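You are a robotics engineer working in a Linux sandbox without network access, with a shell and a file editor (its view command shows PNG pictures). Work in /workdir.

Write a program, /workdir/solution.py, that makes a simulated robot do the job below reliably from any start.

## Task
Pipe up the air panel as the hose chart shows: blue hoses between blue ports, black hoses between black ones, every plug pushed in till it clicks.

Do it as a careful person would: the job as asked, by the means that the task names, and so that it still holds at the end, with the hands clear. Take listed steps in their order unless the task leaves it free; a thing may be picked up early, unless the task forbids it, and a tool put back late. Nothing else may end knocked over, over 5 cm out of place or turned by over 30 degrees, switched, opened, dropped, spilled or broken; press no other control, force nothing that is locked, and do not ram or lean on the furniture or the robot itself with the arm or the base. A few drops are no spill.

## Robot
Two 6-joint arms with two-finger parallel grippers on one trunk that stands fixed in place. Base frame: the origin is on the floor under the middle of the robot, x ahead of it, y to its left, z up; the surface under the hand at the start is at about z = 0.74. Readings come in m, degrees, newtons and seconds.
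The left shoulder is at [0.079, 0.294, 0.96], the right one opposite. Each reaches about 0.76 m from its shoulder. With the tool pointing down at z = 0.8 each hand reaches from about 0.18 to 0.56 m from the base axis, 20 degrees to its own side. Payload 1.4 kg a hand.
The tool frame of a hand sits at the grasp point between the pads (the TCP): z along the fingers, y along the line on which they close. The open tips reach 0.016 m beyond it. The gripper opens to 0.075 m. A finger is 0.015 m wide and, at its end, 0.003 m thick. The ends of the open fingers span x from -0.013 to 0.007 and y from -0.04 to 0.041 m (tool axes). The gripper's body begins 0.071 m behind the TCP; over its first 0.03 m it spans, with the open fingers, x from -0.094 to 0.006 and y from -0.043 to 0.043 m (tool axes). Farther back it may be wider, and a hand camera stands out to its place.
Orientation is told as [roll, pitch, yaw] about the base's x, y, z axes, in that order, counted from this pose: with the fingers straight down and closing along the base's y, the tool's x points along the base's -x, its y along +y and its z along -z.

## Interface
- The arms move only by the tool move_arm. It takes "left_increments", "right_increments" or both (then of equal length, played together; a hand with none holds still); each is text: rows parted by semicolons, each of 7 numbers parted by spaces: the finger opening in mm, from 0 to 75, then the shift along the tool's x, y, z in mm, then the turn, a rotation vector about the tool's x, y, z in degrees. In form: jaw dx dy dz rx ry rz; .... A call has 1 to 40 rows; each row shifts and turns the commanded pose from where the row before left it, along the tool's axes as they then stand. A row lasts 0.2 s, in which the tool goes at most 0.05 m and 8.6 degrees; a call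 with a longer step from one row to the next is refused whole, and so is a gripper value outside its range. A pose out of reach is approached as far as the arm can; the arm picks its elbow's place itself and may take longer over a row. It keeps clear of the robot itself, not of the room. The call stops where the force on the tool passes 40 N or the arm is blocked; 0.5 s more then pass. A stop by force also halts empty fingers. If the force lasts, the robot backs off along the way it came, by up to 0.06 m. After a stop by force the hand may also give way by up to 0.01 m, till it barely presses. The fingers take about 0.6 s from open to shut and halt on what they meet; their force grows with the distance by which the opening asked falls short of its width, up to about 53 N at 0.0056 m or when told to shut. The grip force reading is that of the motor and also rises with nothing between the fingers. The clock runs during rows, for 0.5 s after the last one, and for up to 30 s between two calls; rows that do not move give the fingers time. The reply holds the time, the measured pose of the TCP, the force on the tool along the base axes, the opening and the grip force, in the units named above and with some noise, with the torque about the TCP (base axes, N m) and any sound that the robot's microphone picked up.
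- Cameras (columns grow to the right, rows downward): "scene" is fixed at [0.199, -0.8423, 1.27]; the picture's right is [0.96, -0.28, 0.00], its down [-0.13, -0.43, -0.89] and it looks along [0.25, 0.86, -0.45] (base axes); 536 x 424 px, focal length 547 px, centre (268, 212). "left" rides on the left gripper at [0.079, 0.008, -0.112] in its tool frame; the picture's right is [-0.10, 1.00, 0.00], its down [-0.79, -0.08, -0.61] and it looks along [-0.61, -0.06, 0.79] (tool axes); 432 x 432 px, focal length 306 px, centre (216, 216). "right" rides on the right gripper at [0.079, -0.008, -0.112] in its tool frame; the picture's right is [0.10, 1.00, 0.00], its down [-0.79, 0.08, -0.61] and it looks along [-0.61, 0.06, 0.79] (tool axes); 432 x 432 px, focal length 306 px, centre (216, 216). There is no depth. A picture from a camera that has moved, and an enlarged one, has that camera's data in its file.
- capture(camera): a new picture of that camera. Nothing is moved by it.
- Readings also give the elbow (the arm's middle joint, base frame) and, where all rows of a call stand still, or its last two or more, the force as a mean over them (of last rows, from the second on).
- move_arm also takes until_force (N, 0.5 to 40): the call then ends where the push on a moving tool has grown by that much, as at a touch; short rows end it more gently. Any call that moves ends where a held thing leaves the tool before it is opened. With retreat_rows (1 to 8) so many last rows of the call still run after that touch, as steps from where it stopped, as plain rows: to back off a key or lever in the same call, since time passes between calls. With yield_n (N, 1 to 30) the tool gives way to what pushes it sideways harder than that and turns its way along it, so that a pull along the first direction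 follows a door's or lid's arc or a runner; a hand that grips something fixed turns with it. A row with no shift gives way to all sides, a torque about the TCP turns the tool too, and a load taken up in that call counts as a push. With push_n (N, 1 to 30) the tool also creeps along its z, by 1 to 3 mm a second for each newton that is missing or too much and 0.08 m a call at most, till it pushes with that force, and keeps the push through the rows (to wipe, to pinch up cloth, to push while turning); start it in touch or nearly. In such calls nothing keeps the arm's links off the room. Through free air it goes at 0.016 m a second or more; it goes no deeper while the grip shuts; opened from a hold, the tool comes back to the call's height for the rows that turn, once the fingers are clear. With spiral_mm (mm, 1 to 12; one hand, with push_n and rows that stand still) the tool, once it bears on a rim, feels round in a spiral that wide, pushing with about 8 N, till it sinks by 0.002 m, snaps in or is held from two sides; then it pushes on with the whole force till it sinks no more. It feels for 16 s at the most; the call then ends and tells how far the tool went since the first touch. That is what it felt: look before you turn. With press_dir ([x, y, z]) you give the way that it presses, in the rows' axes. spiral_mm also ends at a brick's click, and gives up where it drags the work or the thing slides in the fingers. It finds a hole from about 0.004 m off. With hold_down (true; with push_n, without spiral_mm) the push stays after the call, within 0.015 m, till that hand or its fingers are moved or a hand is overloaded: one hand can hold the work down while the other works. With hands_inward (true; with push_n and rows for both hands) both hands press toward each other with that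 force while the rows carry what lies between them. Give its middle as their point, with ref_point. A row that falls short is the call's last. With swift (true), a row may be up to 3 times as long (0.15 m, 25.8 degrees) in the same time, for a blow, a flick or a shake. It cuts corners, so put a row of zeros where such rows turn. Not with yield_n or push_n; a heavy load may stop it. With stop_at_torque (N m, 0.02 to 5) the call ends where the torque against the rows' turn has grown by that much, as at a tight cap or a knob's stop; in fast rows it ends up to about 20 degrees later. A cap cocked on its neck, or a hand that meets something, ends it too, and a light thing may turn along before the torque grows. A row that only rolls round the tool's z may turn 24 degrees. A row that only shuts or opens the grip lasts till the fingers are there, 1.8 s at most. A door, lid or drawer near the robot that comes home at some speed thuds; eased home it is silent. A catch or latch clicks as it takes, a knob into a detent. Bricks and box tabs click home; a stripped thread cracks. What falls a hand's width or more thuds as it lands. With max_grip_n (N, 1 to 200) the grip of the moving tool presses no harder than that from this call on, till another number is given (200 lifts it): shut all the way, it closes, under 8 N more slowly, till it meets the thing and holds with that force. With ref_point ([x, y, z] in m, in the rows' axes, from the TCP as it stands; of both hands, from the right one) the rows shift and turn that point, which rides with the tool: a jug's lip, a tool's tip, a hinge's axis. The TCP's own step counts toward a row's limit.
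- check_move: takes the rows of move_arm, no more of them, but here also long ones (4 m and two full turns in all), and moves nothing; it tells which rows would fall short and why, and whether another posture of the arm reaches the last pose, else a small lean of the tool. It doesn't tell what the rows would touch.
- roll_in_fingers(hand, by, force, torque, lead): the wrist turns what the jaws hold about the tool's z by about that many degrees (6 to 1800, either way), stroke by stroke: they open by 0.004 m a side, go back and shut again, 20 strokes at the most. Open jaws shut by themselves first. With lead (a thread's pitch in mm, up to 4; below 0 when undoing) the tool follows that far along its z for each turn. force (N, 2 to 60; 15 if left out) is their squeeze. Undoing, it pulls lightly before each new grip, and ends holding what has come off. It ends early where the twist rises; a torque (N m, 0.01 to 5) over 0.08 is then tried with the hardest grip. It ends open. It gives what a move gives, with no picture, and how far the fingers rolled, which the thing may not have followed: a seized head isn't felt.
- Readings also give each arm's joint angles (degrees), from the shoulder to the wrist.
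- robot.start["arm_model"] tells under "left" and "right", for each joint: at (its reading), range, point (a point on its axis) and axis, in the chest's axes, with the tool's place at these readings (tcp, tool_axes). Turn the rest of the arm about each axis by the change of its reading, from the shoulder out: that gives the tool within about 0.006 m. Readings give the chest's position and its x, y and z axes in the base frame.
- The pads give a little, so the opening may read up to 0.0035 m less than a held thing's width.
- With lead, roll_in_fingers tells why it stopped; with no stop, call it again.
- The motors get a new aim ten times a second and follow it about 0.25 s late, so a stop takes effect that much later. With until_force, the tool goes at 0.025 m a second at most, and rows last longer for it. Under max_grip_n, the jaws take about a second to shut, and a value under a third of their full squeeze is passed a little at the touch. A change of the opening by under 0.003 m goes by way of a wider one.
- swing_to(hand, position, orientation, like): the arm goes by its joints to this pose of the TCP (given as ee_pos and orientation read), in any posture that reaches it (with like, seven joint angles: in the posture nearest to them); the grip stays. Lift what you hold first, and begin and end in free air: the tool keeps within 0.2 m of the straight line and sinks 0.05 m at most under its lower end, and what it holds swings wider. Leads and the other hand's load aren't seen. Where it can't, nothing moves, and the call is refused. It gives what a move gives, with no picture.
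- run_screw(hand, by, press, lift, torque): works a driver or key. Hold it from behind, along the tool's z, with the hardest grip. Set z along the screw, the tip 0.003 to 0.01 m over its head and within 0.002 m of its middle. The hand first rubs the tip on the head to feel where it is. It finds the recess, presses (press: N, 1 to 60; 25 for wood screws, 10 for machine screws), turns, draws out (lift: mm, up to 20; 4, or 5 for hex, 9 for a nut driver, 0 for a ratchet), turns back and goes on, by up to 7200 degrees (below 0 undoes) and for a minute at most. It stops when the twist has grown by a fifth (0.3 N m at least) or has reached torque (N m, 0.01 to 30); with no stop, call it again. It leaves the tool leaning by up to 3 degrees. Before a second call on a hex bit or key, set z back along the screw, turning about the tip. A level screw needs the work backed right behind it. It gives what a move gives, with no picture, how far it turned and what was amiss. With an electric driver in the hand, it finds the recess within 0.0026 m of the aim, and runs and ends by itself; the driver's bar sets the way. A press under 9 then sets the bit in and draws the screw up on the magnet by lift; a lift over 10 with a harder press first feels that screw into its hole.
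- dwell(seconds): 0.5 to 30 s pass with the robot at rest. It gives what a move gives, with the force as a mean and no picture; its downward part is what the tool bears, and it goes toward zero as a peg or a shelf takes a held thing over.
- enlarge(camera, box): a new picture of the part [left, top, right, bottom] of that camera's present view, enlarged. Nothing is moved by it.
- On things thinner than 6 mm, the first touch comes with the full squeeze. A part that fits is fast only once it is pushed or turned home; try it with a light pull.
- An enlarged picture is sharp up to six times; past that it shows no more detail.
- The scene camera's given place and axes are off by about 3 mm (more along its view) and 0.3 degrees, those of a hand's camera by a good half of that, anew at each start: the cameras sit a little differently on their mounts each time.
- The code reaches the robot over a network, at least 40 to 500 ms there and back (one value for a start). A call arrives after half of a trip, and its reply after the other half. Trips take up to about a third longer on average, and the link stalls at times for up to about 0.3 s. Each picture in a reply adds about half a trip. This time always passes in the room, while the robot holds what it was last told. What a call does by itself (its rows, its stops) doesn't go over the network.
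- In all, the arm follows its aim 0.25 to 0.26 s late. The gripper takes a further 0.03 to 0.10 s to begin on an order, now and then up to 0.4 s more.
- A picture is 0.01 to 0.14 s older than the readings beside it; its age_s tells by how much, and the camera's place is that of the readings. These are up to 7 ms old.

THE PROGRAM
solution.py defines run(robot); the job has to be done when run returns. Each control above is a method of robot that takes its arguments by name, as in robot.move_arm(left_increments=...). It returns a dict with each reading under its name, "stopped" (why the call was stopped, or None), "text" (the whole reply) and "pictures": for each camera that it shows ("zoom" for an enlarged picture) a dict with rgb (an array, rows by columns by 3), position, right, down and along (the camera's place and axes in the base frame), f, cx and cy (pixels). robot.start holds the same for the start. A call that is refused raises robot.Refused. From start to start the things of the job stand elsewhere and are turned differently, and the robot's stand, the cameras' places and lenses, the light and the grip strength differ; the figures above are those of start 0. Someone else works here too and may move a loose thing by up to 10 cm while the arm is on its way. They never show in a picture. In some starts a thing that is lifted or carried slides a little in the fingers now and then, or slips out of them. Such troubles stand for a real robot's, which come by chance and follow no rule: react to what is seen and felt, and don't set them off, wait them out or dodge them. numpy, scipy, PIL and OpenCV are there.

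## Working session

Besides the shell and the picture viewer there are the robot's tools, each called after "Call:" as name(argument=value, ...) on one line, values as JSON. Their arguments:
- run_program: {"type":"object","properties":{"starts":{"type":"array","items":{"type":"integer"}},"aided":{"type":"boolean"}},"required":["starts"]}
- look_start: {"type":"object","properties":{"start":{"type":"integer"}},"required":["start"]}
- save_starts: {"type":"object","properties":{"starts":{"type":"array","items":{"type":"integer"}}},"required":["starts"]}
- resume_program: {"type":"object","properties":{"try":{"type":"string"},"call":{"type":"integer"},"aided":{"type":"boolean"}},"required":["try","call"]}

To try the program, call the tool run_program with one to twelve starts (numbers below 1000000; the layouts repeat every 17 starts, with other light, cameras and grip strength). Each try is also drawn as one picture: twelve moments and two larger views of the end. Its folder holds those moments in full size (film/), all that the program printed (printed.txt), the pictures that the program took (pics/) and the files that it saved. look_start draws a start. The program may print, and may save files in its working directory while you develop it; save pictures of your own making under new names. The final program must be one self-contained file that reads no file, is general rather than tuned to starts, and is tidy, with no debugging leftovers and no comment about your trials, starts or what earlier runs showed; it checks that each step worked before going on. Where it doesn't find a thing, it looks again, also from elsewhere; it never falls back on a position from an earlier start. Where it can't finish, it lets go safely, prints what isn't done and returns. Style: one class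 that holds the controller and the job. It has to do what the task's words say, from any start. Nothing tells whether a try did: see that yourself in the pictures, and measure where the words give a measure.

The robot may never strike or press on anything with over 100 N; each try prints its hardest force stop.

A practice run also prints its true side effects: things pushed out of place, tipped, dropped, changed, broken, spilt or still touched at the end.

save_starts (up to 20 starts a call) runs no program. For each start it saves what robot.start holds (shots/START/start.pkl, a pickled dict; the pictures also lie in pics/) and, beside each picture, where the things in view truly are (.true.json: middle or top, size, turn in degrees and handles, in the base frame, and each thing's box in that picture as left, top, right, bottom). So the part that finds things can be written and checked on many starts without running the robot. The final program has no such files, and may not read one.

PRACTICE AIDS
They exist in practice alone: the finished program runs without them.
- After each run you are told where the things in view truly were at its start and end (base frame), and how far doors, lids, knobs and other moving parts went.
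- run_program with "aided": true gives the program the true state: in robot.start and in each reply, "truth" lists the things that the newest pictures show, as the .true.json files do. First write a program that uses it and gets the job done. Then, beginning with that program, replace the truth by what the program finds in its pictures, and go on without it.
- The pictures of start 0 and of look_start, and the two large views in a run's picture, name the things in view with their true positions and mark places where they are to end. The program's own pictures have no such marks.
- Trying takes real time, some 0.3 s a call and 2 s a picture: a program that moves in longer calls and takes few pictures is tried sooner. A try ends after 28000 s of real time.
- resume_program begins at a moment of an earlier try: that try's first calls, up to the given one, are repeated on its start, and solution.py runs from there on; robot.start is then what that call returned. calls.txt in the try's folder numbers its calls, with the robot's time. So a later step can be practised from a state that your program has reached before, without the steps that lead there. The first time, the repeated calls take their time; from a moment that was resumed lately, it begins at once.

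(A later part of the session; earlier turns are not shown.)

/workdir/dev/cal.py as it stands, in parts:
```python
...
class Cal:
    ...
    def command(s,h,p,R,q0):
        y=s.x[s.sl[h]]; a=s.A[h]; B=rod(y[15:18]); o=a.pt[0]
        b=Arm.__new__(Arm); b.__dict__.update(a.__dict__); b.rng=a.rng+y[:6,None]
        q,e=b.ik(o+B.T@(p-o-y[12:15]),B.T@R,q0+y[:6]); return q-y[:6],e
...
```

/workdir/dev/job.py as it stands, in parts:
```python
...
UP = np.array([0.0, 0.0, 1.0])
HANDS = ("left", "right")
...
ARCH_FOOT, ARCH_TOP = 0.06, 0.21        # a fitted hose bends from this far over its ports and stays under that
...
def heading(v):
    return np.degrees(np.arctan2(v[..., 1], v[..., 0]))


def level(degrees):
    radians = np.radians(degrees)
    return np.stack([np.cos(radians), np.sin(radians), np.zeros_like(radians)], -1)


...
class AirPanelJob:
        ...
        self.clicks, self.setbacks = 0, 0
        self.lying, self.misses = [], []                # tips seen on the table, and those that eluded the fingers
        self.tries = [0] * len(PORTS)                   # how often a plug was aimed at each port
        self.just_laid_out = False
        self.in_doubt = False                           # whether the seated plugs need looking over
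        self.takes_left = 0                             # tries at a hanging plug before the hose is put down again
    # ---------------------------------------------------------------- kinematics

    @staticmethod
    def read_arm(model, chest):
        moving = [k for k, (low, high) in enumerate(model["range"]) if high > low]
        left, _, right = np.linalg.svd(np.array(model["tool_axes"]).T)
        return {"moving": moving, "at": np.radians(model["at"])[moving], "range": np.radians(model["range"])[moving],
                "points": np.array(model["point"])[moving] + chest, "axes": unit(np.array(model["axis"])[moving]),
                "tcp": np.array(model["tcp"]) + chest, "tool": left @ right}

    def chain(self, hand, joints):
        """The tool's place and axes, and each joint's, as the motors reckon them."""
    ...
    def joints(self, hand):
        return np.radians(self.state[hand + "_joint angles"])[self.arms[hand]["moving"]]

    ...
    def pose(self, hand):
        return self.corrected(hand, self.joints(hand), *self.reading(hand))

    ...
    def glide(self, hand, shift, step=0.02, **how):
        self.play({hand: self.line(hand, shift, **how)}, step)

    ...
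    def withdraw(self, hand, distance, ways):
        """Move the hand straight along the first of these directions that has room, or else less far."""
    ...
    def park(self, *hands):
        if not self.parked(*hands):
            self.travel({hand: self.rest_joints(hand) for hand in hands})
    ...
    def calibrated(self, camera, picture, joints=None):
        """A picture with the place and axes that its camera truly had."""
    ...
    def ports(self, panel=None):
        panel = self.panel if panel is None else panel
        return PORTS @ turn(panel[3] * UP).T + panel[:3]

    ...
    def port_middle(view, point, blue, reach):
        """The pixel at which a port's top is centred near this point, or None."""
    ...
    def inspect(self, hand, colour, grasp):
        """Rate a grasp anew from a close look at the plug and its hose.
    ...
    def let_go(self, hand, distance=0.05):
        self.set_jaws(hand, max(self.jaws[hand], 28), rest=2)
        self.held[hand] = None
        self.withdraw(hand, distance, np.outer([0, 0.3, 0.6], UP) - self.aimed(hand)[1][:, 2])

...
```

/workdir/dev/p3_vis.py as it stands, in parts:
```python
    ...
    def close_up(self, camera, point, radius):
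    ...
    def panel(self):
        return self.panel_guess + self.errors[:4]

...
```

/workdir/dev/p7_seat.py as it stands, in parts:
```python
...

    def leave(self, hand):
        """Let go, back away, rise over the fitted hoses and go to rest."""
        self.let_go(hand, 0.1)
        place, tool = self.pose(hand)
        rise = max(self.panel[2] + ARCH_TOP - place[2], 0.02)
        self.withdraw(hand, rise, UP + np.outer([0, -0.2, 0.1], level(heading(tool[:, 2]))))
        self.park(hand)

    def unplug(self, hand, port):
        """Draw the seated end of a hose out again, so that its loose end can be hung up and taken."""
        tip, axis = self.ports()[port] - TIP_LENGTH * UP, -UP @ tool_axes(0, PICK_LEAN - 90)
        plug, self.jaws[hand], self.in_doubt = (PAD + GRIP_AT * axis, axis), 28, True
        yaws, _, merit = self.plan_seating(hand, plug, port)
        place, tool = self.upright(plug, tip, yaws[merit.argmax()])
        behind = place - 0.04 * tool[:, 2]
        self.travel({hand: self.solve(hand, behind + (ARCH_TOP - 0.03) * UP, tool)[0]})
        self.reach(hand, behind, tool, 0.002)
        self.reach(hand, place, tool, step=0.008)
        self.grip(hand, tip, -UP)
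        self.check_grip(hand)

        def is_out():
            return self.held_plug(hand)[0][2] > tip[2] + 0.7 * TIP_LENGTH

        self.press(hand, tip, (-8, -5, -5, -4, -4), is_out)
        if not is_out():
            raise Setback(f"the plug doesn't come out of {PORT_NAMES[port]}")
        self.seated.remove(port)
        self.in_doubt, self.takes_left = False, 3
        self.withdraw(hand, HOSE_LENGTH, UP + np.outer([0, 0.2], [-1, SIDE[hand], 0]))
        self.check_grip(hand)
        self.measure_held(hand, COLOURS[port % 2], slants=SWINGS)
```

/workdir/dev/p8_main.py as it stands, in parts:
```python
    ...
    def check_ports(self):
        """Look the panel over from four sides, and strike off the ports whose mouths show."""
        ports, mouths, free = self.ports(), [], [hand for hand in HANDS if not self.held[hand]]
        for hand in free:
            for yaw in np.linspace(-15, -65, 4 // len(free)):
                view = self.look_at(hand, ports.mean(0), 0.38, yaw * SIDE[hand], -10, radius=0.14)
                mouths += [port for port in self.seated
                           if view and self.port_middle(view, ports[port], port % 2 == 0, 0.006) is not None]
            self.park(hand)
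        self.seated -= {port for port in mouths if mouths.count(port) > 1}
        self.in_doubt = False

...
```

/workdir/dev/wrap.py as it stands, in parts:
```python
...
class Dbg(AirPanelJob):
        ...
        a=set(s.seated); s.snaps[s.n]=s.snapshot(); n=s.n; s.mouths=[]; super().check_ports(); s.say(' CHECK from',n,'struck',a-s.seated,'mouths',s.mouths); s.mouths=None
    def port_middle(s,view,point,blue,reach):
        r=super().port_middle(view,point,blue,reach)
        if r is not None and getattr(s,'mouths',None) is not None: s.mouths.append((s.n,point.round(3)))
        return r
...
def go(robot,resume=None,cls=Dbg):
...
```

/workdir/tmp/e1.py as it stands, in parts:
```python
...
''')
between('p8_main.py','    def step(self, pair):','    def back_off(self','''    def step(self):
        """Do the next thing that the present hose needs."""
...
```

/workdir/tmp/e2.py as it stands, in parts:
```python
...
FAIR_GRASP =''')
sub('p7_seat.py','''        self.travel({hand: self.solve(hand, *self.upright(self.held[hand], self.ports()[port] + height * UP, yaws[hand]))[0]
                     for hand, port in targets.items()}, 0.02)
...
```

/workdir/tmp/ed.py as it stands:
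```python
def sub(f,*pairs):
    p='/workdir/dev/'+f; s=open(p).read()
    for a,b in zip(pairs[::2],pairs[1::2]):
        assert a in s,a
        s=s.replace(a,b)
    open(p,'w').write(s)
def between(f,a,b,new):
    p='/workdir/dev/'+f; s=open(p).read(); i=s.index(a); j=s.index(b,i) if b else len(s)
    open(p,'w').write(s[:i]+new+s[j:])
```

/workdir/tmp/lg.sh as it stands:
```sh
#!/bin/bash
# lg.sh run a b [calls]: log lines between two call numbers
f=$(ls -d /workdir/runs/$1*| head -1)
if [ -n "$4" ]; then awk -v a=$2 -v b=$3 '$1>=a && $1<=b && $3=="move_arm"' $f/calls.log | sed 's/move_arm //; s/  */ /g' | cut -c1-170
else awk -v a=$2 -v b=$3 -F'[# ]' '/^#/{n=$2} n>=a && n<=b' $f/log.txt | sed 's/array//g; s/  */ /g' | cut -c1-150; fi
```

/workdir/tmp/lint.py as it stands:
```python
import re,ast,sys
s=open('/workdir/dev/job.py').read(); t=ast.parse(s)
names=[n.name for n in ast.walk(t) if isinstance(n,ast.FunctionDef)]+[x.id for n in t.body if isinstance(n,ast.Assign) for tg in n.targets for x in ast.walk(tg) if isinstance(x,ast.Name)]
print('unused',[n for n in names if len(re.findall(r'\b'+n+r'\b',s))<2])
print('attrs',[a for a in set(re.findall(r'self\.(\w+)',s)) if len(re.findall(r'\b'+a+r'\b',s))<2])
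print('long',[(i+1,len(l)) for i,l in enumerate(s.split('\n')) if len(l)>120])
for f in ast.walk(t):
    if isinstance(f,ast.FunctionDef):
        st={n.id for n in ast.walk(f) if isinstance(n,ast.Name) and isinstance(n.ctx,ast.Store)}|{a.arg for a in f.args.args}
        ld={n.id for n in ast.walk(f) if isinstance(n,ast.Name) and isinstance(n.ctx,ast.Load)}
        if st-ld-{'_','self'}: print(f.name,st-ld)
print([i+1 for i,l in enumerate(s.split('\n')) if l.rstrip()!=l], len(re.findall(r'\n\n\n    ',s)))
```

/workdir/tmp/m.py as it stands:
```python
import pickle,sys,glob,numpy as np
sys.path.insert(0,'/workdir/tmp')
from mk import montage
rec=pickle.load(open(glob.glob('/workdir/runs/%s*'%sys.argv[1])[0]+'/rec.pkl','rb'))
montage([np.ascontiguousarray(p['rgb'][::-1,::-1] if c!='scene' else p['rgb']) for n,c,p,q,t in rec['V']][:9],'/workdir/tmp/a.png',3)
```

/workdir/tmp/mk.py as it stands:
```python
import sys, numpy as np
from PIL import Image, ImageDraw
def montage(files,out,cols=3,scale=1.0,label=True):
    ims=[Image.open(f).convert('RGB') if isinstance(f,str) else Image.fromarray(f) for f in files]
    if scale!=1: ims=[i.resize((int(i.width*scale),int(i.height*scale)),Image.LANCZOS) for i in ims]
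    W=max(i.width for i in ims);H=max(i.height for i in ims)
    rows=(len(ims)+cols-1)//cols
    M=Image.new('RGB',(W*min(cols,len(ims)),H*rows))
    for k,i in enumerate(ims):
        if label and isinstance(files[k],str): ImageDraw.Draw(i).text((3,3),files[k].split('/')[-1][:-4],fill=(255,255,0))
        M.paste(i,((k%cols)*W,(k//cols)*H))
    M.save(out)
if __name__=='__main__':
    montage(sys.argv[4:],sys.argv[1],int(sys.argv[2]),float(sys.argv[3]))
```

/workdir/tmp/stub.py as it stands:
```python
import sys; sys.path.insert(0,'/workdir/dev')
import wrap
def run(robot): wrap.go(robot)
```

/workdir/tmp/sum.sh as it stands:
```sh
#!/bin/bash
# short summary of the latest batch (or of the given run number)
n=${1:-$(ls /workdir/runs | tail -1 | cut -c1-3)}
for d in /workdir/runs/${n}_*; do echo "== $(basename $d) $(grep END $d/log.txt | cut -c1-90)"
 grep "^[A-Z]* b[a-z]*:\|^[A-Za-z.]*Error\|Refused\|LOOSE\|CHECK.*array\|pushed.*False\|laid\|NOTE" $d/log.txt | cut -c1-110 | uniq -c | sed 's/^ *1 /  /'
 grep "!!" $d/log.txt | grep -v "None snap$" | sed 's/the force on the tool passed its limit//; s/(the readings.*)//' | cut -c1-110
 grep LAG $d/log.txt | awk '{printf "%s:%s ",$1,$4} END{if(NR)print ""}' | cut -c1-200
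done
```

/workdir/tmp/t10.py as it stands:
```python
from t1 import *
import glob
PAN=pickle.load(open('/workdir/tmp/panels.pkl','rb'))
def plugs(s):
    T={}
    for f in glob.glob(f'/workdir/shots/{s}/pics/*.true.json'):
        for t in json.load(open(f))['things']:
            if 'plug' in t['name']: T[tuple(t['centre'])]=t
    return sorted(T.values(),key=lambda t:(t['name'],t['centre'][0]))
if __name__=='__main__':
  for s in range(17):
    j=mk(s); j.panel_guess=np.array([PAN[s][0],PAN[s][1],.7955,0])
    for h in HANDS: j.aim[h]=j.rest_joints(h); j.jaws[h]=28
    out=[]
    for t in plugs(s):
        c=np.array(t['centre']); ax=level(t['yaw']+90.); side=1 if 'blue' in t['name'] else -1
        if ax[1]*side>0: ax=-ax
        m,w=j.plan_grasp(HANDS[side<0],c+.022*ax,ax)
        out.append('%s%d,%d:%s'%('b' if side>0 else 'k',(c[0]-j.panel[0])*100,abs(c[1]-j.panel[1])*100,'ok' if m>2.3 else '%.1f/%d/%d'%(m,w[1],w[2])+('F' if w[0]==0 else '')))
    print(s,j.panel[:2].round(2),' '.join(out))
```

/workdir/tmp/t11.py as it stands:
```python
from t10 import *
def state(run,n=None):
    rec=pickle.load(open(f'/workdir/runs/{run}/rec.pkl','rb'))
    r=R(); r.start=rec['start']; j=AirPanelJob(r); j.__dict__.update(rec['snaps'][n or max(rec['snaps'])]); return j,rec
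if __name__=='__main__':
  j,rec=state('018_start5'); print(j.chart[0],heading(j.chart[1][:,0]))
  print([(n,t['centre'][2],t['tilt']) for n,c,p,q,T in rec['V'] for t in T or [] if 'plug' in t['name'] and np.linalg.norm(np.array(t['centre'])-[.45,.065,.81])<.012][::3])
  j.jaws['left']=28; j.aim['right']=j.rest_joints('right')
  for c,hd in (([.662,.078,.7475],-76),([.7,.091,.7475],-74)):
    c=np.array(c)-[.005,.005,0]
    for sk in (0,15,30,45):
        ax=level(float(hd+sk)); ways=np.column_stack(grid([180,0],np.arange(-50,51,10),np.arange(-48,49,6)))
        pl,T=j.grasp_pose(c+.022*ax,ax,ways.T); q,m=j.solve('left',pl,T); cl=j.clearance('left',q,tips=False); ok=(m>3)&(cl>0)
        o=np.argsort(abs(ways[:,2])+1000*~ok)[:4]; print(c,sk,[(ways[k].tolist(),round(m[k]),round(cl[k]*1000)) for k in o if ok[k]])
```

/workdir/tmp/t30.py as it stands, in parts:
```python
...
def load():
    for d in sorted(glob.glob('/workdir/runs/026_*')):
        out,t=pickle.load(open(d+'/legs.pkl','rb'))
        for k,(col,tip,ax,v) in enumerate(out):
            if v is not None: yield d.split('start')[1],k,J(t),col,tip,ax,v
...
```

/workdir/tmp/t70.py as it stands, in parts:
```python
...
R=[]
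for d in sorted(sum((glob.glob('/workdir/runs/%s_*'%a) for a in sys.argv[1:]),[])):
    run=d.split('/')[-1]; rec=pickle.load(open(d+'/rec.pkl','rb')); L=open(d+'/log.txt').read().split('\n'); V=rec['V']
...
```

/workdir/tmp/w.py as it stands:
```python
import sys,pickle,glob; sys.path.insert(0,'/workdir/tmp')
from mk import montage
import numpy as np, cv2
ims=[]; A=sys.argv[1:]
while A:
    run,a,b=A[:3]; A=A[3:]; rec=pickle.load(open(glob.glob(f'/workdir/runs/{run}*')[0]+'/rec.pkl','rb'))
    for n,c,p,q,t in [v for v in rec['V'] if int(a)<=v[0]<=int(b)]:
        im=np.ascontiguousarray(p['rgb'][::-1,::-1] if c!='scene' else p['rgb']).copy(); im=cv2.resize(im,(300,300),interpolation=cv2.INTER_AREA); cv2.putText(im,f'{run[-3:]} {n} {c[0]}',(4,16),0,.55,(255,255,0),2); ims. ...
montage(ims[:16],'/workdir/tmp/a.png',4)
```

```bash
cd /workdir; tmp/sum.sh 045 | head -30;  tmp/lg.sh 045_start3416 0 300 | cut -c1-170 | grep -v " port " | head -24
```

```text
== 045_start3416 #680 t1146 END seated [0, 1, 8]
  FEED blue: a move was stopped in row 10 (right hand): the force on the tool passed its limit at 46 N (the read
  FEED blue: a move was stopped in row 4 (right hand): the force on the tool passed its limit at 54 N (the readi
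  #319 t588  CHECK from 309 struck {1, 9} mouths [(311, array([ 0.347, -0.02 ,  0.795])), (311, array([ 0.472, -
  FEED black: a move was stopped in row 6 (right hand): the force on the tool passed its limit at 40 N (the read
  FEED black: a move was stopped in row 8 (right hand): the force on the tool passed its limit at 41 N (the read
  FEED black: the port FEED black isn't to be seen
  FEED black: a move was stopped in row 4 (right hand): the force on the tool passed its limit at 40 N (the read
  FEED black: a move was stopped in row 3 (right hand): the force on the tool passed its limit at 41 N (the read
  FEED black: a move was stopped in row 2 (right hand): the force on the tool passed its limit at 40 N (the read
  FEED black: a move was stopped in row 5 (right hand): the force on the tool passed its limit at 40 N (the read
  FEED black: a move was stopped in row 3 (right hand): the force on the tool passed its limit at 43 N (the read
      4 FEED black: a move was out of reach
#307 t560   !! move_arm stopped in row 10 (right hand):  at 46 N ; the commanded pose is now the measured one 
#309 t563   !! move_arm stopped in row 4 (right hand):  at 54 N ; the commanded pose is now the measured one p
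#401 t729   !! move_arm stopped in row 6 (right hand):  at 40 N ; the commanded pose is now the measured one N
#435 t769   !! move_arm stopped in row 8 (right hand):  at 41 N ; the commanded pose is now the measured one N
#497 t842   !! move_arm stopped in row 4 (right hand):  at 40 N ; the commanded pose is now the measured one N
#526 t879   !! move_arm stopped in row 3 (right hand):  at 41 N ; the commanded pose is now the measured one N
#560 t921   !! move_arm stopped in row 2 (right hand):  at 40 N ; the commanded pose is now the measured one N
#592 t959   !! move_arm stopped in row 5 (right hand):  at 40 N ; the commanded pose is now the measured one N
#623 t998   !! move_arm stopped in row 3 (right hand):  at 43 N ; the commanded pose is now the measured one N
#307:35 #309:88 #381:26 #382:27 #383:29 #385:40 #386:47 #387:49 #389:58 #390:58 #391:61 #393:69 #394:75 #395:79 #397:88 #398:93 #399:96 
#242 t452 STEP (0, 8) held ['right'] seated [1, 9]
#242 t452 meeting [ 0.307 -0.281 0.899] holder [ 0.308 -0.328 1.263] yaw -0 bend 81
#246 t463 hanging c [ 0.315 -0.291 0.909] err [-2. -5.7 -0.7] tilt 15/17 moved [13.8 -7.2 14.7]
#249 t473 hanging c [ 0.307 -0.295 0.909] err [-3.7 -4.8 -0.2] tilt 13/15 moved [-8.4 -4.1 -0.7]
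#253 t478 hanging c [ 0.308 -0.293 0.91 ] err [-2.7 -3.1 1.4] tilt 14/15 moved [0.7 2.8 1.7]
#254 t480 grip left c [ 0.308 -0.293 0.91 ] err [ 1.3 -3.1 3.4] tilt 14/6 w 0.0116
#255 t480 held left True 1 tip [27.7 -1.1 20.3] ang 25.4 side -0.0 out 28.6 off -4.4 c [ 0.304 -0.293 0.909] err [-2.7 -2.9 1.6] tilt 6/6
#255 t480 STEP (0, 8) held ['left', 'right'] seated [1, 9]
#257 t490 held left True 2 tip [27.6 -0.2 20.4] ang 24.5 side -0.0 out 28.6 off -3.8 c [0.345 0.015 1.02 ] err [-0.7 -2.6 -0.5] tilt 3/2
#258 t490 held right True 2 tip [19.7 0.9 27.2] ang 36.4 side -0.0 out 24.9 off 0.6 c [ 0.424 -0.077 1.023] err [-2.2 0.3 -1.8] tilt 1/1
#259 t494 at ports {'left': 0, 'right': 8} {'left': -54, 'right': 47}
#260 t494 held left True 3 tip [27.3 -0.1 20.7] ang 24.5 side -0.0 out 28.5 off -3.4 c [0.346 0.016 0.861] err [-3.8 -1.7 -1.5] tilt 2/1
#263 t497 held left True 4 tip [27.8 -0.2 20.2] ang 23.0 side -0.0 out 28.8 off -3.4 c [0.347 0.014 0.835] err [-2.9 -1.4 -1. ] tilt 1/1
#266 t500 held left True 4 tip [27.9 -0.3 20.1] ang 23.0 side -0.0 out 28.8 off -3.4 c [0.346 0.015 0.824] err [-3. -0.8 -0.1] tilt 0/3
#271 t510 !! move_arm None snap
#273 t512 pushed left True calls 7 gap [-0.9 -0.2 6.7] true miss (ahead,left) [-1. 0.6] tilt 3
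#278 t525 held right True 3 tip [19.9 0.9 27.2] ang 36.7 side -0.0 out 25.0 off 0.3 c [ 0.426 -0.075 0.864] err [-3.1 -2.1 -0.9] tilt 1/0
#282 t529 held right True 4 tip [19.8 0.8 26.7] ang 37.4 side -0.0 out 24.7 off -0.3 c [ 0.426 -0.072 0.834] err [-4.5 -2.2 -0.7] tilt 1/0
#286 t533 held right True 5 tip [20.3 0.5 25.9] ang 37.2 side -0.0 out 24.6 off -1.2 c [ 0.426 -0.071 0.826] err [-4.1 -4. -0.1] tilt 0/0
#290 t537 held right True 6 tip [20.6 0.3 25.6] ang 37.3 side -0.0 out 24.6 off -1.6 c [ 0.43 -0.071 0.827] err [-5.5 -2.1 -1.1] tilt 0/0
#294 t541 held right True 7 tip [20.4 0.6 25.9] ang 37.3 side -0.0 out 24.7 off -1.3 c [ 0.426 -0.07 0.83 ] err [-5.4 -2.2 -0.1] tilt 0/1
#297 t543 held right True 8 tip [20.6 0.7 25.8] ang 37.3 side 0.0 out 24.7 off -1.5 c [ 0.426 -0.071 0.825] err [-4.2 -3.5 0.1] tilt 0/0
#299 t545 held right True 9 tip [20.1 0.8 25.9] ang 37.1 side -0.0 out 24.4 off -1.0 c [ 0.426 -0.071 0.825] err [-4. -3.5 -0.3] tilt 0/1
```

```bash
cd /workdir
tmp/lg.sh 045_start3416 296 310 c; python3 tmp/w.py 045_start3416 258 318
```

```text
296 543.3 | r [ 0.421 -0.077 0.835] lag [ 1. -1.3 -4. ] F [0.1, 0.2, -4.2] w 11.7 
298 544.7 | r [ 0.421 -0.078 0.834] lag [ 0.4 -0.6 -2.4] F [-2.8, -1.0, -2.5] w 11.7 
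300 546.8 | r [ 0.42 -0.079 0.824] lag [-2. -2.7 -1.9] F [-2.2, -0.9, 5.7] w 11.7 
301 548.7 | r [ 0.42 -0.08 0.821] lag [5.5 5.6 8.2] F [-5.7, -2.5, 6.9] w 11.7 
302 550.4 | r [ 0.42 -0.08 0.817] lag [10.6 10. 14.9] F [-3.7, -3.3, 9.4] w 11.7 
303 551.9 | r [ 0.419 -0.08 0.812] lag [12.7 13.1 19.4] F [-13.5, -8.8, 25.6] w 11.7 snap
304 553.8 | r [ 0.42 -0.078 0.815] lag [-1.8 -1. 1.3] F [-5.6, -9.5, 15.0] w 11.7 
306 557.0 | r [ 0.421 -0.079 0.817] lag [-1.1 -1.6 2.6] F [-0.5, -1.2, 0.2] w 27.8 
307 560.5 | r [ 0.38 -0.105 0.875] lag [13.6 32.3 2.6] F [0.0, 5.0, -3.3] w 27.3 
308 561.8 | r [ 0.381 -0.105 0.873] lag [ 1.1 0.7 -1.8] F [-1.0, 3.6, -0.9] w 27.3 
309 563.3 | r [ 0.368 -0.111 0.884] lag [ 39.5 63.3 -46.3] F [-3.0, -2.1, -0.3] w 27.4 pop
310 567.5 | l [ 0.281 -0.005 1.004] lag [ 2.2 -1.9 1. ] F [-2.3, 3.7, -1.3] w 27.2 
```

View /workdir/tmp/a.png

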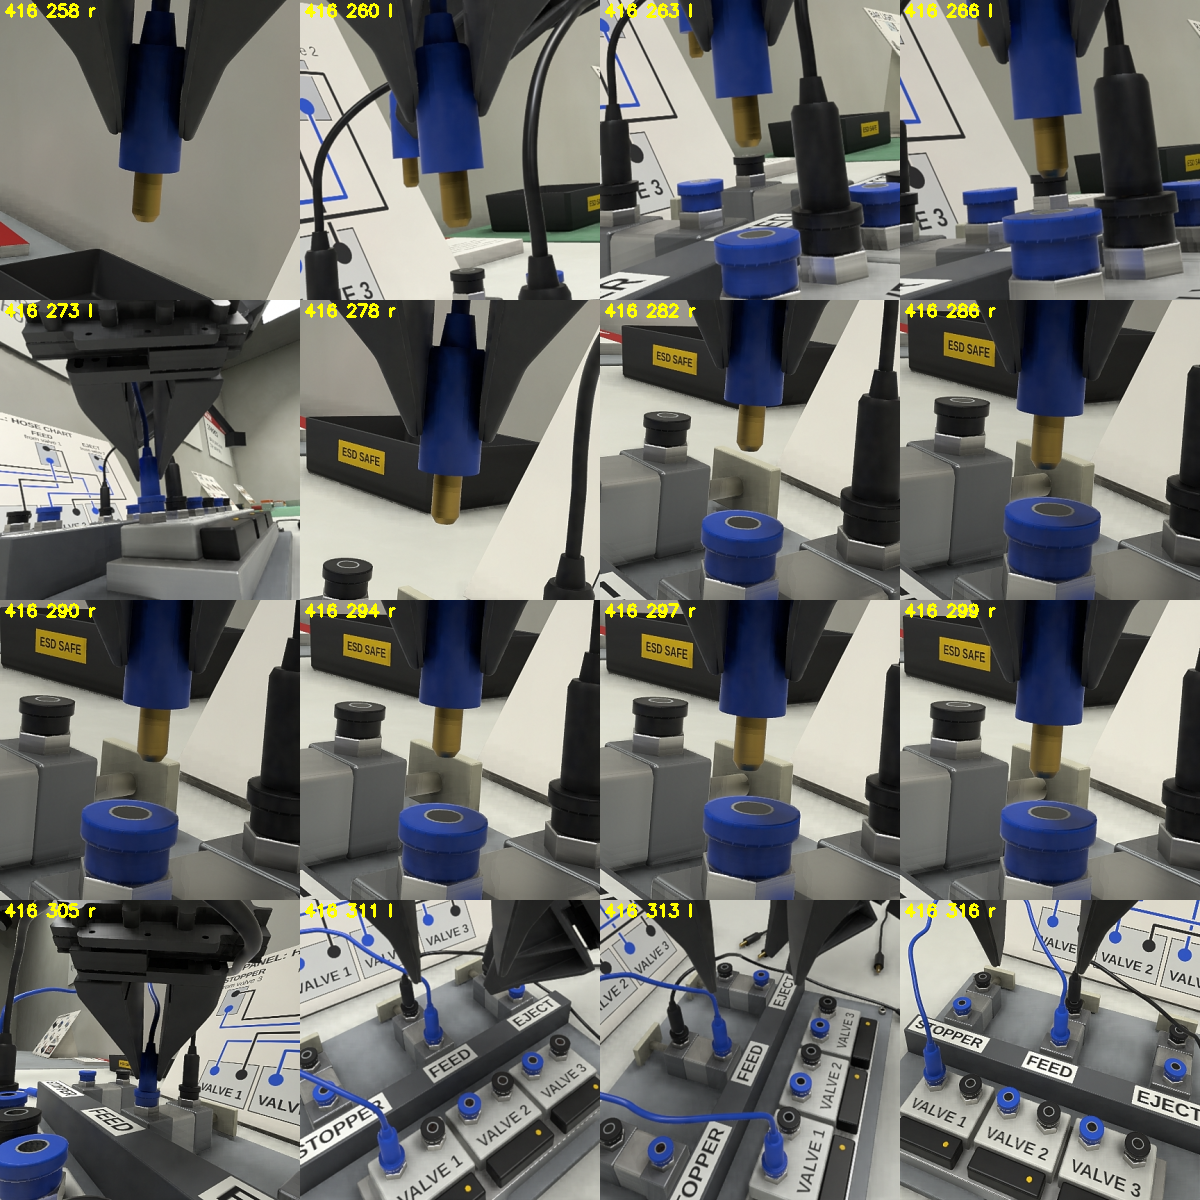

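```bash
cd /workdir; grep CHECK runs/045_start3416/log.txt | sed 's/array//g'; grep -n "def port_middle" -A32 dev/p3_vis.py; grep -h CHECK runs/03[6-8]*/log.txt | sed 's/array//g' | cut -c1-150; python3 - <<'E'
import pickle,sys,numpy as np,cv2
sys.path.insert(0,'tmp'); sys.path.insert(0,'dev')
from mk import montage
rec=pickle.load(open('runs/045_start3416/rec.pkl','rb'))
montage([np.ascontiguousarray(p['rgb'][::-1,::-1]) for n,c,p,q,t in rec['V'] if 310<n<320],'tmp/a.png',2)
E
```

```text
#319 t588  CHECK from 309 struck {1, 9} mouths [(311, ([ 0.347, -0.02 ,  0.795])), (311, ([ 0.472, -0.071,  0.795])), (313, ([ 0.347, -0.02 ,  0.795])), (316, ([ 0.347, -0.02 ,  0.795])), (316, ([ 0.472, -0.071,  0.795])), (318, ([ 0.347, -0.02 ,  0.795]))]
#645 t1055  CHECK from 635 struck set() mouths []
#661 t1094  CHECK from 651 struck set() mouths []
#677 t1135  CHECK from 667 struck set() mouths []
67:    def port_middle(view, point, blue, reach):
68-        """The pixel at which a port's top is centred near this point, or None."""
69-        cell = 0.25 * MM
70-        n, m = int((0.007 + reach) / cell), int((0.0066 if blue else 0.0058) / cell)
71-        x, y = np.meshgrid(*[np.arange(-n, n + 1) * cell] * 2, indexing="ij")
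72-        pixels = project(view, point + np.stack([x, y, 0 * x], -1))
73-        if not inside(view, pixels[n, n], 6):
74-            return None
75-        patch = sample(view["rgb"], pixels)
76-        patch = patch[..., 2] - patch[..., 0] if blue else patch.mean(2)
77-        radius = np.hypot(x, y)[n - m:n + m + 1, n - m:n + m + 1]
78-        model = radius > RING_RADIUS if blue else np.abs(radius - RING_RADIUS) < 0.0004
79-        cells = np.linalg.inv(np.column_stack([pixels[n + 1, n], pixels[n, n + 1]]) - pixels[n, n][:, None])
80-        offsets = np.stack(np.meshgrid(*[np.arange(-15, 16)] * 2, indexing="ij"), -1)
81-        blur = np.exp(-0.5 * np.sum(offsets @ np.linalg.inv(0.64 * cells @ cells.T + 0.6 * np.eye(2)) * offsets, -1))
82-        model = cv2.filter2D(model.astype(np.float32), -1, blur / blur.sum(), borderType=cv2.BORDER_REPLICATE)
83-        match = cv2.matchTemplate(np.ascontiguousarray(patch), model, cv2.TM_CCOEFF_NORMED,
84-                                  mask=(radius <= m * cell).astype(np.float32))
85-        match = np.nan_to_num(match, nan=0, posinf=0, neginf=0)
86-        i, j = np.unravel_index(match.argmax(), match.shape)
87-        if min(i, j) == 0 or max(i, j) == len(match) - 1 or not (0.7 if blue else 0.55) < match[i, j] <= 1:
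88-            return None
89-        peak = [0.5 * (a - c) / (a - 2 * b + c - 1e-9) for a, b, c in (match[i - 1:i + 2, j], match[i, j - 1:j + 2])]
90-        return project(view, point + cell * np.array([i + peak[0] + m - n, j + peak[1] + m - n, 0]))
91-
92-    def sight_ports(self, view):
93-        """Keep the ports that this picture shows for the calibration; tell whether they were enough."""
94-        points, fitted = self.ports(self.search_panel(view, 0.05, 0.003)[0]), view
95-        for reach, wanted in ((0.009, range(0, 12, 2)), (0.004, range(12)), (0.0015, range(12))):
96-            seen = {k: self.port_middle(fitted, points[k], k % 2 == 0, reach) for k in wanted}
97-            index = np.array([k for k in seen if seen[k] is not None])
98-            if len(index) < 3:
99-                return False
#546 t980  CHECK from 536 struck set() mouths []
#525 t893  CHECK from 515 struck set() mouths []
#481 t884  CHECK from 471 struck set() mouths []
#790 t1451  CHECK from 780 struck set() mouths []
#584 t937  CHECK from 574 struck set() mouths []
#611 t1170  CHECK from 601 struck set() mouths []
#770 t1218  CHECK from 760 struck set() mouths []
#532 t942  CHECK from 522 struck set() mouths []
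#490 t820  CHECK from 480 struck set() mouths []
#482 t798  CHECK from 472 struck set() mouths []
#569 t921  CHECK from 559 struck set() mouths []
#624 t1216  CHECK from 614 struck set() mouths []
#597 t978  CHECK from 587 struck set() mouths []
#645 t1137  CHECK from 635 struck set() mouths []
#551 t946  CHECK from 541 struck set() mouths []
#517 t956  CHECK from 507 struck set() mouths []
#512 t930  CHECK from 502 struck set() mouths []
#209 t366  CHECK from 199 struck {0} mouths [(201, ([0.347, 0.014, 0.795])), (203, ([0.347, 0.014, 0.795])), (206, ([0.347, 0.014, 0.795]))]
#767 t1407  CHECK from 757 struck {0} mouths [(759, ([0.347, 0.014, 0.795])), (761, ([0.347, 0.014, 0.795])), (764, ([0.347, 0.014, 0.795])), (766, ([
```

View /workdir/tmp/a.png

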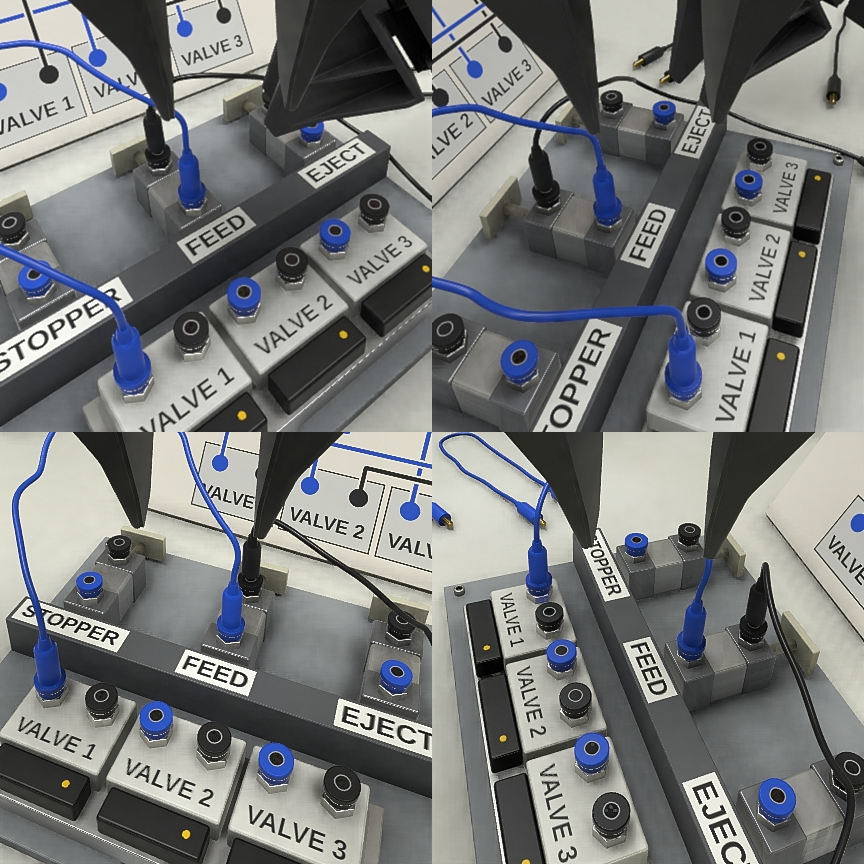

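```bash
cd /workdir/tmp; cat > t71.py <<'E'
from t11 import *
import sys,re,inspect,textwrap,job
src=textwrap.dedent(inspect.getsource(AirPanelJob.port_middle)).replace('@staticmethod\n','')
src=src[:src.index('    if min(i, j)')]+'    return 0 if min(i, j) == 0 or max(i, j) == len(match) - 1 else match[i,j]\n'
exec(src,job.__dict__)
S={}
for d in sorted(sum((glob.glob('/workdir/runs/%s_*'%a) for a in sys.argv[1:]),[])):
    run=d.split('/')[-1]; L=open(d+'/log.txt').read()
    for m in re.finditer(r'#(\d+) t\d+  CHECK from (\d+)',L):
        b,a=map(int,m.groups()); j,rec=state(run,a)
        for n,c,p,q,T in rec['V']:
            if a<n<=b:
                j.state[c+'_joint angles']=np.degrees(q); v=j.calibrated(c,p)
                for k,pt in enumerate(j.ports()):
                    s=job.port_middle(v,pt,k%2==0,.006)
                    plugged=k in j.seated and not (run[:3]=='045' and k==1) and not (run=='038_start3416' and k==0)
                    if s is not None: S.setdefault((k%2,plugged),[]).append(s)
for k,v in sorted(S.items()): print(k,len(v),np.percentile(v,[0,10,25,50,75,90,99,100]).round(2))
E
python3 t71.py 036 038 045
```

```text
Traceback (most recent call last):
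  File "/workdir/tmp/t71.py", line 13, in <module>
    j.state[c+'_joint angles']=np.degrees(q); v=j.calibrated(c,p)
                                                ~~~~~~~~~~~~^^^^^
  File "/workdir/dev/job.py", line 541, in calibrated
    view["joints"] = self.joints(camera) if joints is None else joints
                     ~~~~~~~~~~~^^^^^^^^
  File "/workdir/dev/job.py", line 280, in joints
    return np.radians(self.state[hand + "_joint angles"])[self.arms[hand]["moving"]]
           ~~~~~~~~~~~~~~~~~~~~~~~~~~~~~~~~~~~~~~~~~~~~~~^^^^^^^^^^^^^^^^^^^^^^^^^^^
IndexError: index 6 is out of bounds for axis 0 with size 6
```

```bash
cd /workdir/tmp; sed -i "s/j.state\[c+'_joint angles'\]=np.degrees(q); v=j.calibrated(c,p)/v=j.calibrated(c,p,q)/" t71.py; python3 t71.py 036 038 045
```

```text
(0, False) 88 [0.46 0.97 0.97 0.98 0.98 0.99 0.99 0.99]
(0, True) 464 [0.   0.   0.   0.15 0.29 0.4  0.64 0.68]
(1, False) 108 [0.   0.3  0.52 0.89 0.95 0.96 0.97 0.97]
(1, True) 442 [0.   0.   0.22 0.28 0.31 0.33 0.46 0.59]
```

```bash
cd /workdir; cat > tmp/e5.py <<'E'
import sys; sys.path.insert(0,'/workdir/tmp')
from ed import *
sub('p3_vis.py','''    def port_middle(view, point, blue, reach):
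        """The pixel at which a port's top is centred near this point, or None."""''','''    def port_middle(view, point, blue, reach, least=0.55):
        """The pixel at which a port's top is centred near this point, or None if it matches less than that."""''',
'''not (0.7 if blue else 0.55) < match''','''not max(least, 0.7 * blue) < match''')
sub('p8_main.py','port % 2 == 0, 0.006)','port % 2 == 0, 0.006, 0.8)')
sub('wrap.py','def port_middle(s,view,point,blue,reach):','def port_middle(s,view,point,*a):','port_middle(view,point,blue,reach)','port_middle(view,point,*a)')
between('p7_seat.py','    def leave(self','    def unplug','''    def leave(self, hand):
        """Let go, back away, rise over the fitted hoses and go to rest."""
        start = self.pose(hand)[0]
        try:
            self.let_go(hand, 0.1)
        except Setback:
            # A hose has caught on the hand: go most of the way back, so as to rise as it came down.
            self.held[hand] = None
            self.glide(hand, 0.7 * (start - self.pose(hand)[0]) * [1, 1, 0], 0.01)
        place, tool = self.pose(hand)
        rise = max(self.panel[2] + ARCH_TOP - place[2], 0.02)
        self.withdraw(hand, rise, UP + np.outer([0, -0.2, 0.1], level(heading(tool[:, 2]))))
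        self.park(hand)

''')
E
python3 tmp/e5.py; python3 dev/build.py; python3 tmp/lint.py
cat > solution.py <<'E'
import sys; sys.path.insert(0,'/workdir/dev')
import wrap
from wrap import *
class X(Dbg):
    def run(s):
        for h in HANDS:
            s.aim[h]=s.joints(h); s.command[h]=s.chain(h,s.aim[h])[:2]
        s.held['left']=None; s.jaws['left']=28; s.seated|={0,8}
        s.close_up('scene',s.ports()[8]+.1*UP,.18)
        s.leave('right')
        s.close_up('scene',s.ports()[8]+.1*UP,.18)
        s.check_ports()
def run(robot): wrap.go(robot,('045_start3416',255),X)
E
```

```text
unused ['__init__']
attrs []
long []
[] 0
```

Call:
resume_program(try="045_start3416", call=304, aided=true)

```text
start 3416: the program ran to its end; ended at 593 s after 17 calls; force stops 1, the hardest at 48 N; side effects: none; picture: runs/046_start3416/film.png
truly, at the start (base frame, m): blue air hose middle [0.223, 0.271, 0.743]; blue hose plug middle [0.252, 0.164, 0.746], turned -159.0 degrees; blue hose plug middle [0.288, 0.181, 0.746], turned -157.0 degrees; black air hose middle [0.29, -0.417, 0.743]; black hose plug middle [0.271, -0.308, 0.746], turned 1.0 degrees; black hose plug middle [0.311, -0.308, 0.746], turned 3.0 degrees; blue air hose middle [0.343, 0.266, 0.743]; blue hose plug middle [0.369, 0.158, 0.746], turned -161.0 degrees; blue hose plug middle [0.406, 0.174, 0.746], turned -158.0 degrees; black air hose middle [0.361, -0.419, 0.743]; black hose plug middle [0.347, -0.309, 0.746], turned 5.0 degrees; black hose plug middle [0.387, -0.312, 0.746], turned -3.0 degrees; blue air hose middle [0.482, 0.258, 0.743]; blue hose plug middle [0.482, 0.147, 0.746], turned -174.0 degrees; blue hose plug middle [0.522, 0.154, 0.746],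 turned -172.0 degrees; black air hose middle [0.432, -0.396, 0.743]
truly, at the end (base frame, m): blue air hose middle [0.223, 0.271, 0.743]; blue hose plug middle [0.252, 0.164, 0.746], turned -159.0 degrees; blue hose plug middle [0.288, 0.181, 0.746], turned -157.0 degrees; black air hose middle [0.293, -0.417, 0.743]; black hose plug middle [0.271, -0.308, 0.747], turned 0.0 degrees; black hose plug middle [0.311, -0.308, 0.746], turned -178.0 degrees; blue air hose middle [0.343, 0.266, 0.743]; blue hose plug middle [0.369, 0.158, 0.746], turned -161.0 degrees; blue hose plug middle [0.406, 0.174, 0.746], turned -158.0 degrees; black air hose middle [0.388, -0.102, 0.879]; black hose plug middle [0.475, -0.07, 0.81], turned 56.0 degrees; black hose plug middle [0.35, -0.02, 0.81], turned 62.0 degrees; blue air hose middle [0.43, 0.012, 0.882]; blue hose plug middle [0.35, 0.015, 0.807], turned -112.0 degrees; blue hose plug middle [0.43, -0.07, 0.807], turned 140.0 degrees; black air hose middle [0.432, -0.396, 0.743]
```

```bash
cd /workdir; cat runs/046*/log.txt | sed 's/array//g' | cut -c1-200; tmp/lg.sh 046 0 400 c | head -8; python3 tmp/m.py 046
```

```text
#258 t561 LAG 35 ['withdraw', 'glide', 'play'] ('right', 'aim', ([ 20.,  -3., 145., -11.,  68., -16.]), 'is', ([ 22.,   2., 144., -21.,  64., -15.]))
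#258 t561   !! move_arm stopped in row 10 (right hand): the force on the tool passed its limit at 48 N (the readings are from after the stop); the commanded pose is now the measured one None
#272 t592  CHECK from 262 struck set() mouths []
#272 t592 END seated [0, 1, 8, 9]
257 557.0 | r [ 0.421 -0.079 0.817] lag [ 0.5 -1.1 1.2] F [0.5, -1.6, -0.2] w 27.6 
258 560.7 | r [ 0.38 -0.105 0.88 ] lag [11.5 32.5 2.2] F [0.0, 5.6, -4.8] w 27.2 
259 562.6 | r [ 0.414 -0.092 0.872] lag [ 5. -4.9 -4.9] F [-3.9, -3.1, 1.9] w 27.4 
260 565.9 | r [ 0.413 -0.088 1.007] lag [ 4.4 -1.8 -5.9] F [1.7, -0.3, -3.6] w 27.4 
261 569.9 | r [ 0.298 -0.358 1.042] lag [-1.9 2.4 1.7] F [0.2, 0.6, -0.2] w 27.4 
263 574.5 | l [ 0.28 -0.004 1.003] lag [ 1.1 -1.2 -0.2] F [0.6, -0.5, 2.3] w 27.5 
265 578.3 | l [0.338 0.054 1.003] lag [-1.6 1.3 -0.4] F [-1.8, 2.2, -0.6] w 27.5 
267 582.0 | l [0.303 0.36 1.041] lag [3.4 0.2 0.9] F [4.9, 1.7, 2.7] w 27.5 
```

View /workdir/tmp/a.png

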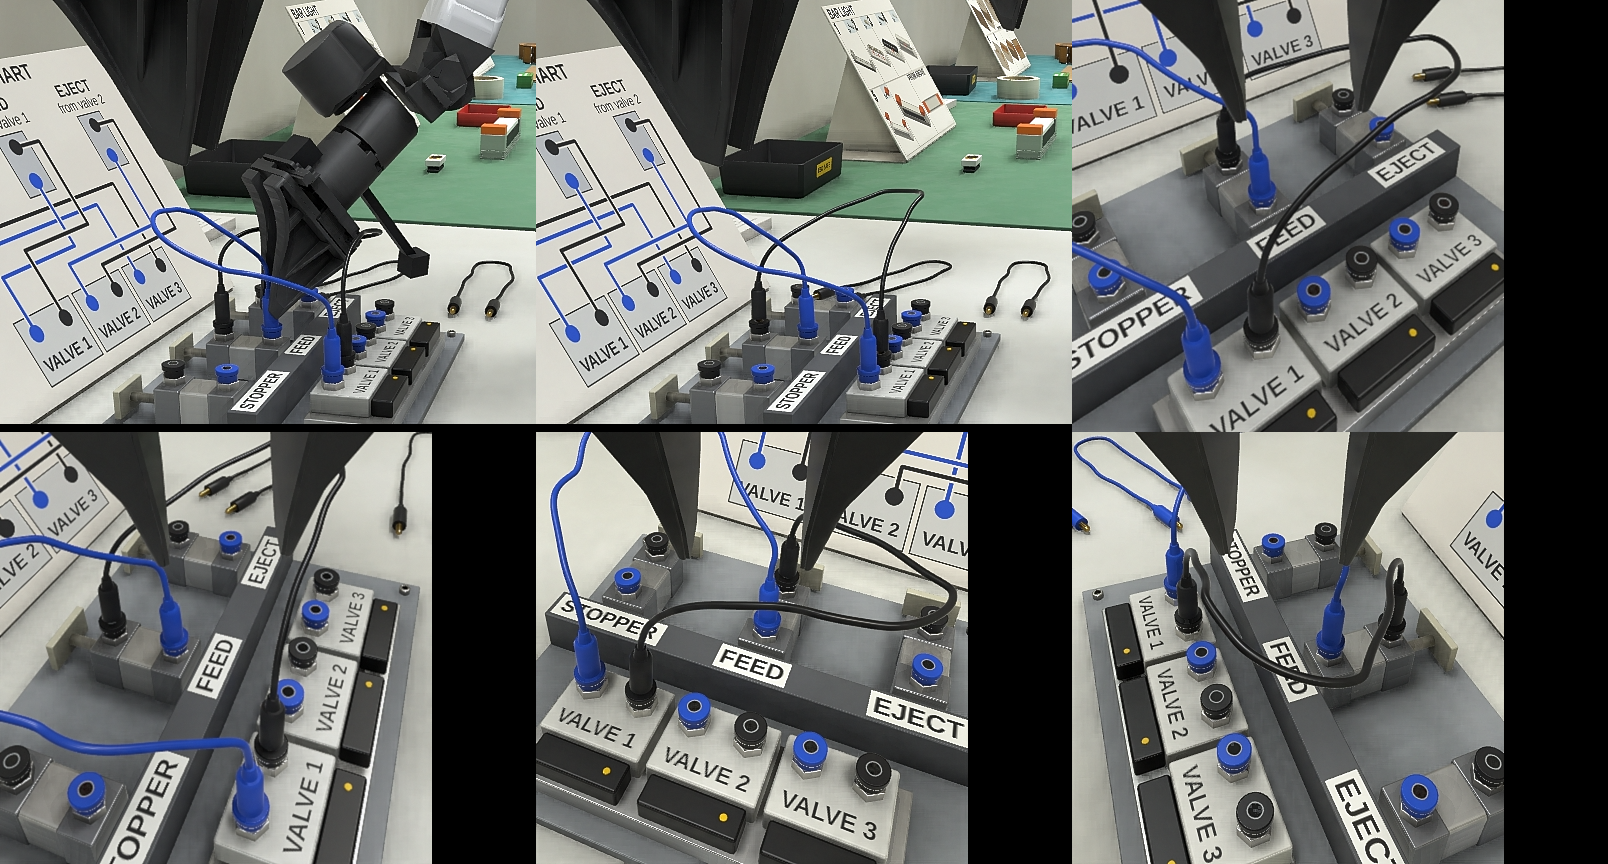

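```bash
cd /workdir; cp tmp/stub.py solution.py
```

```text
(no output)
```

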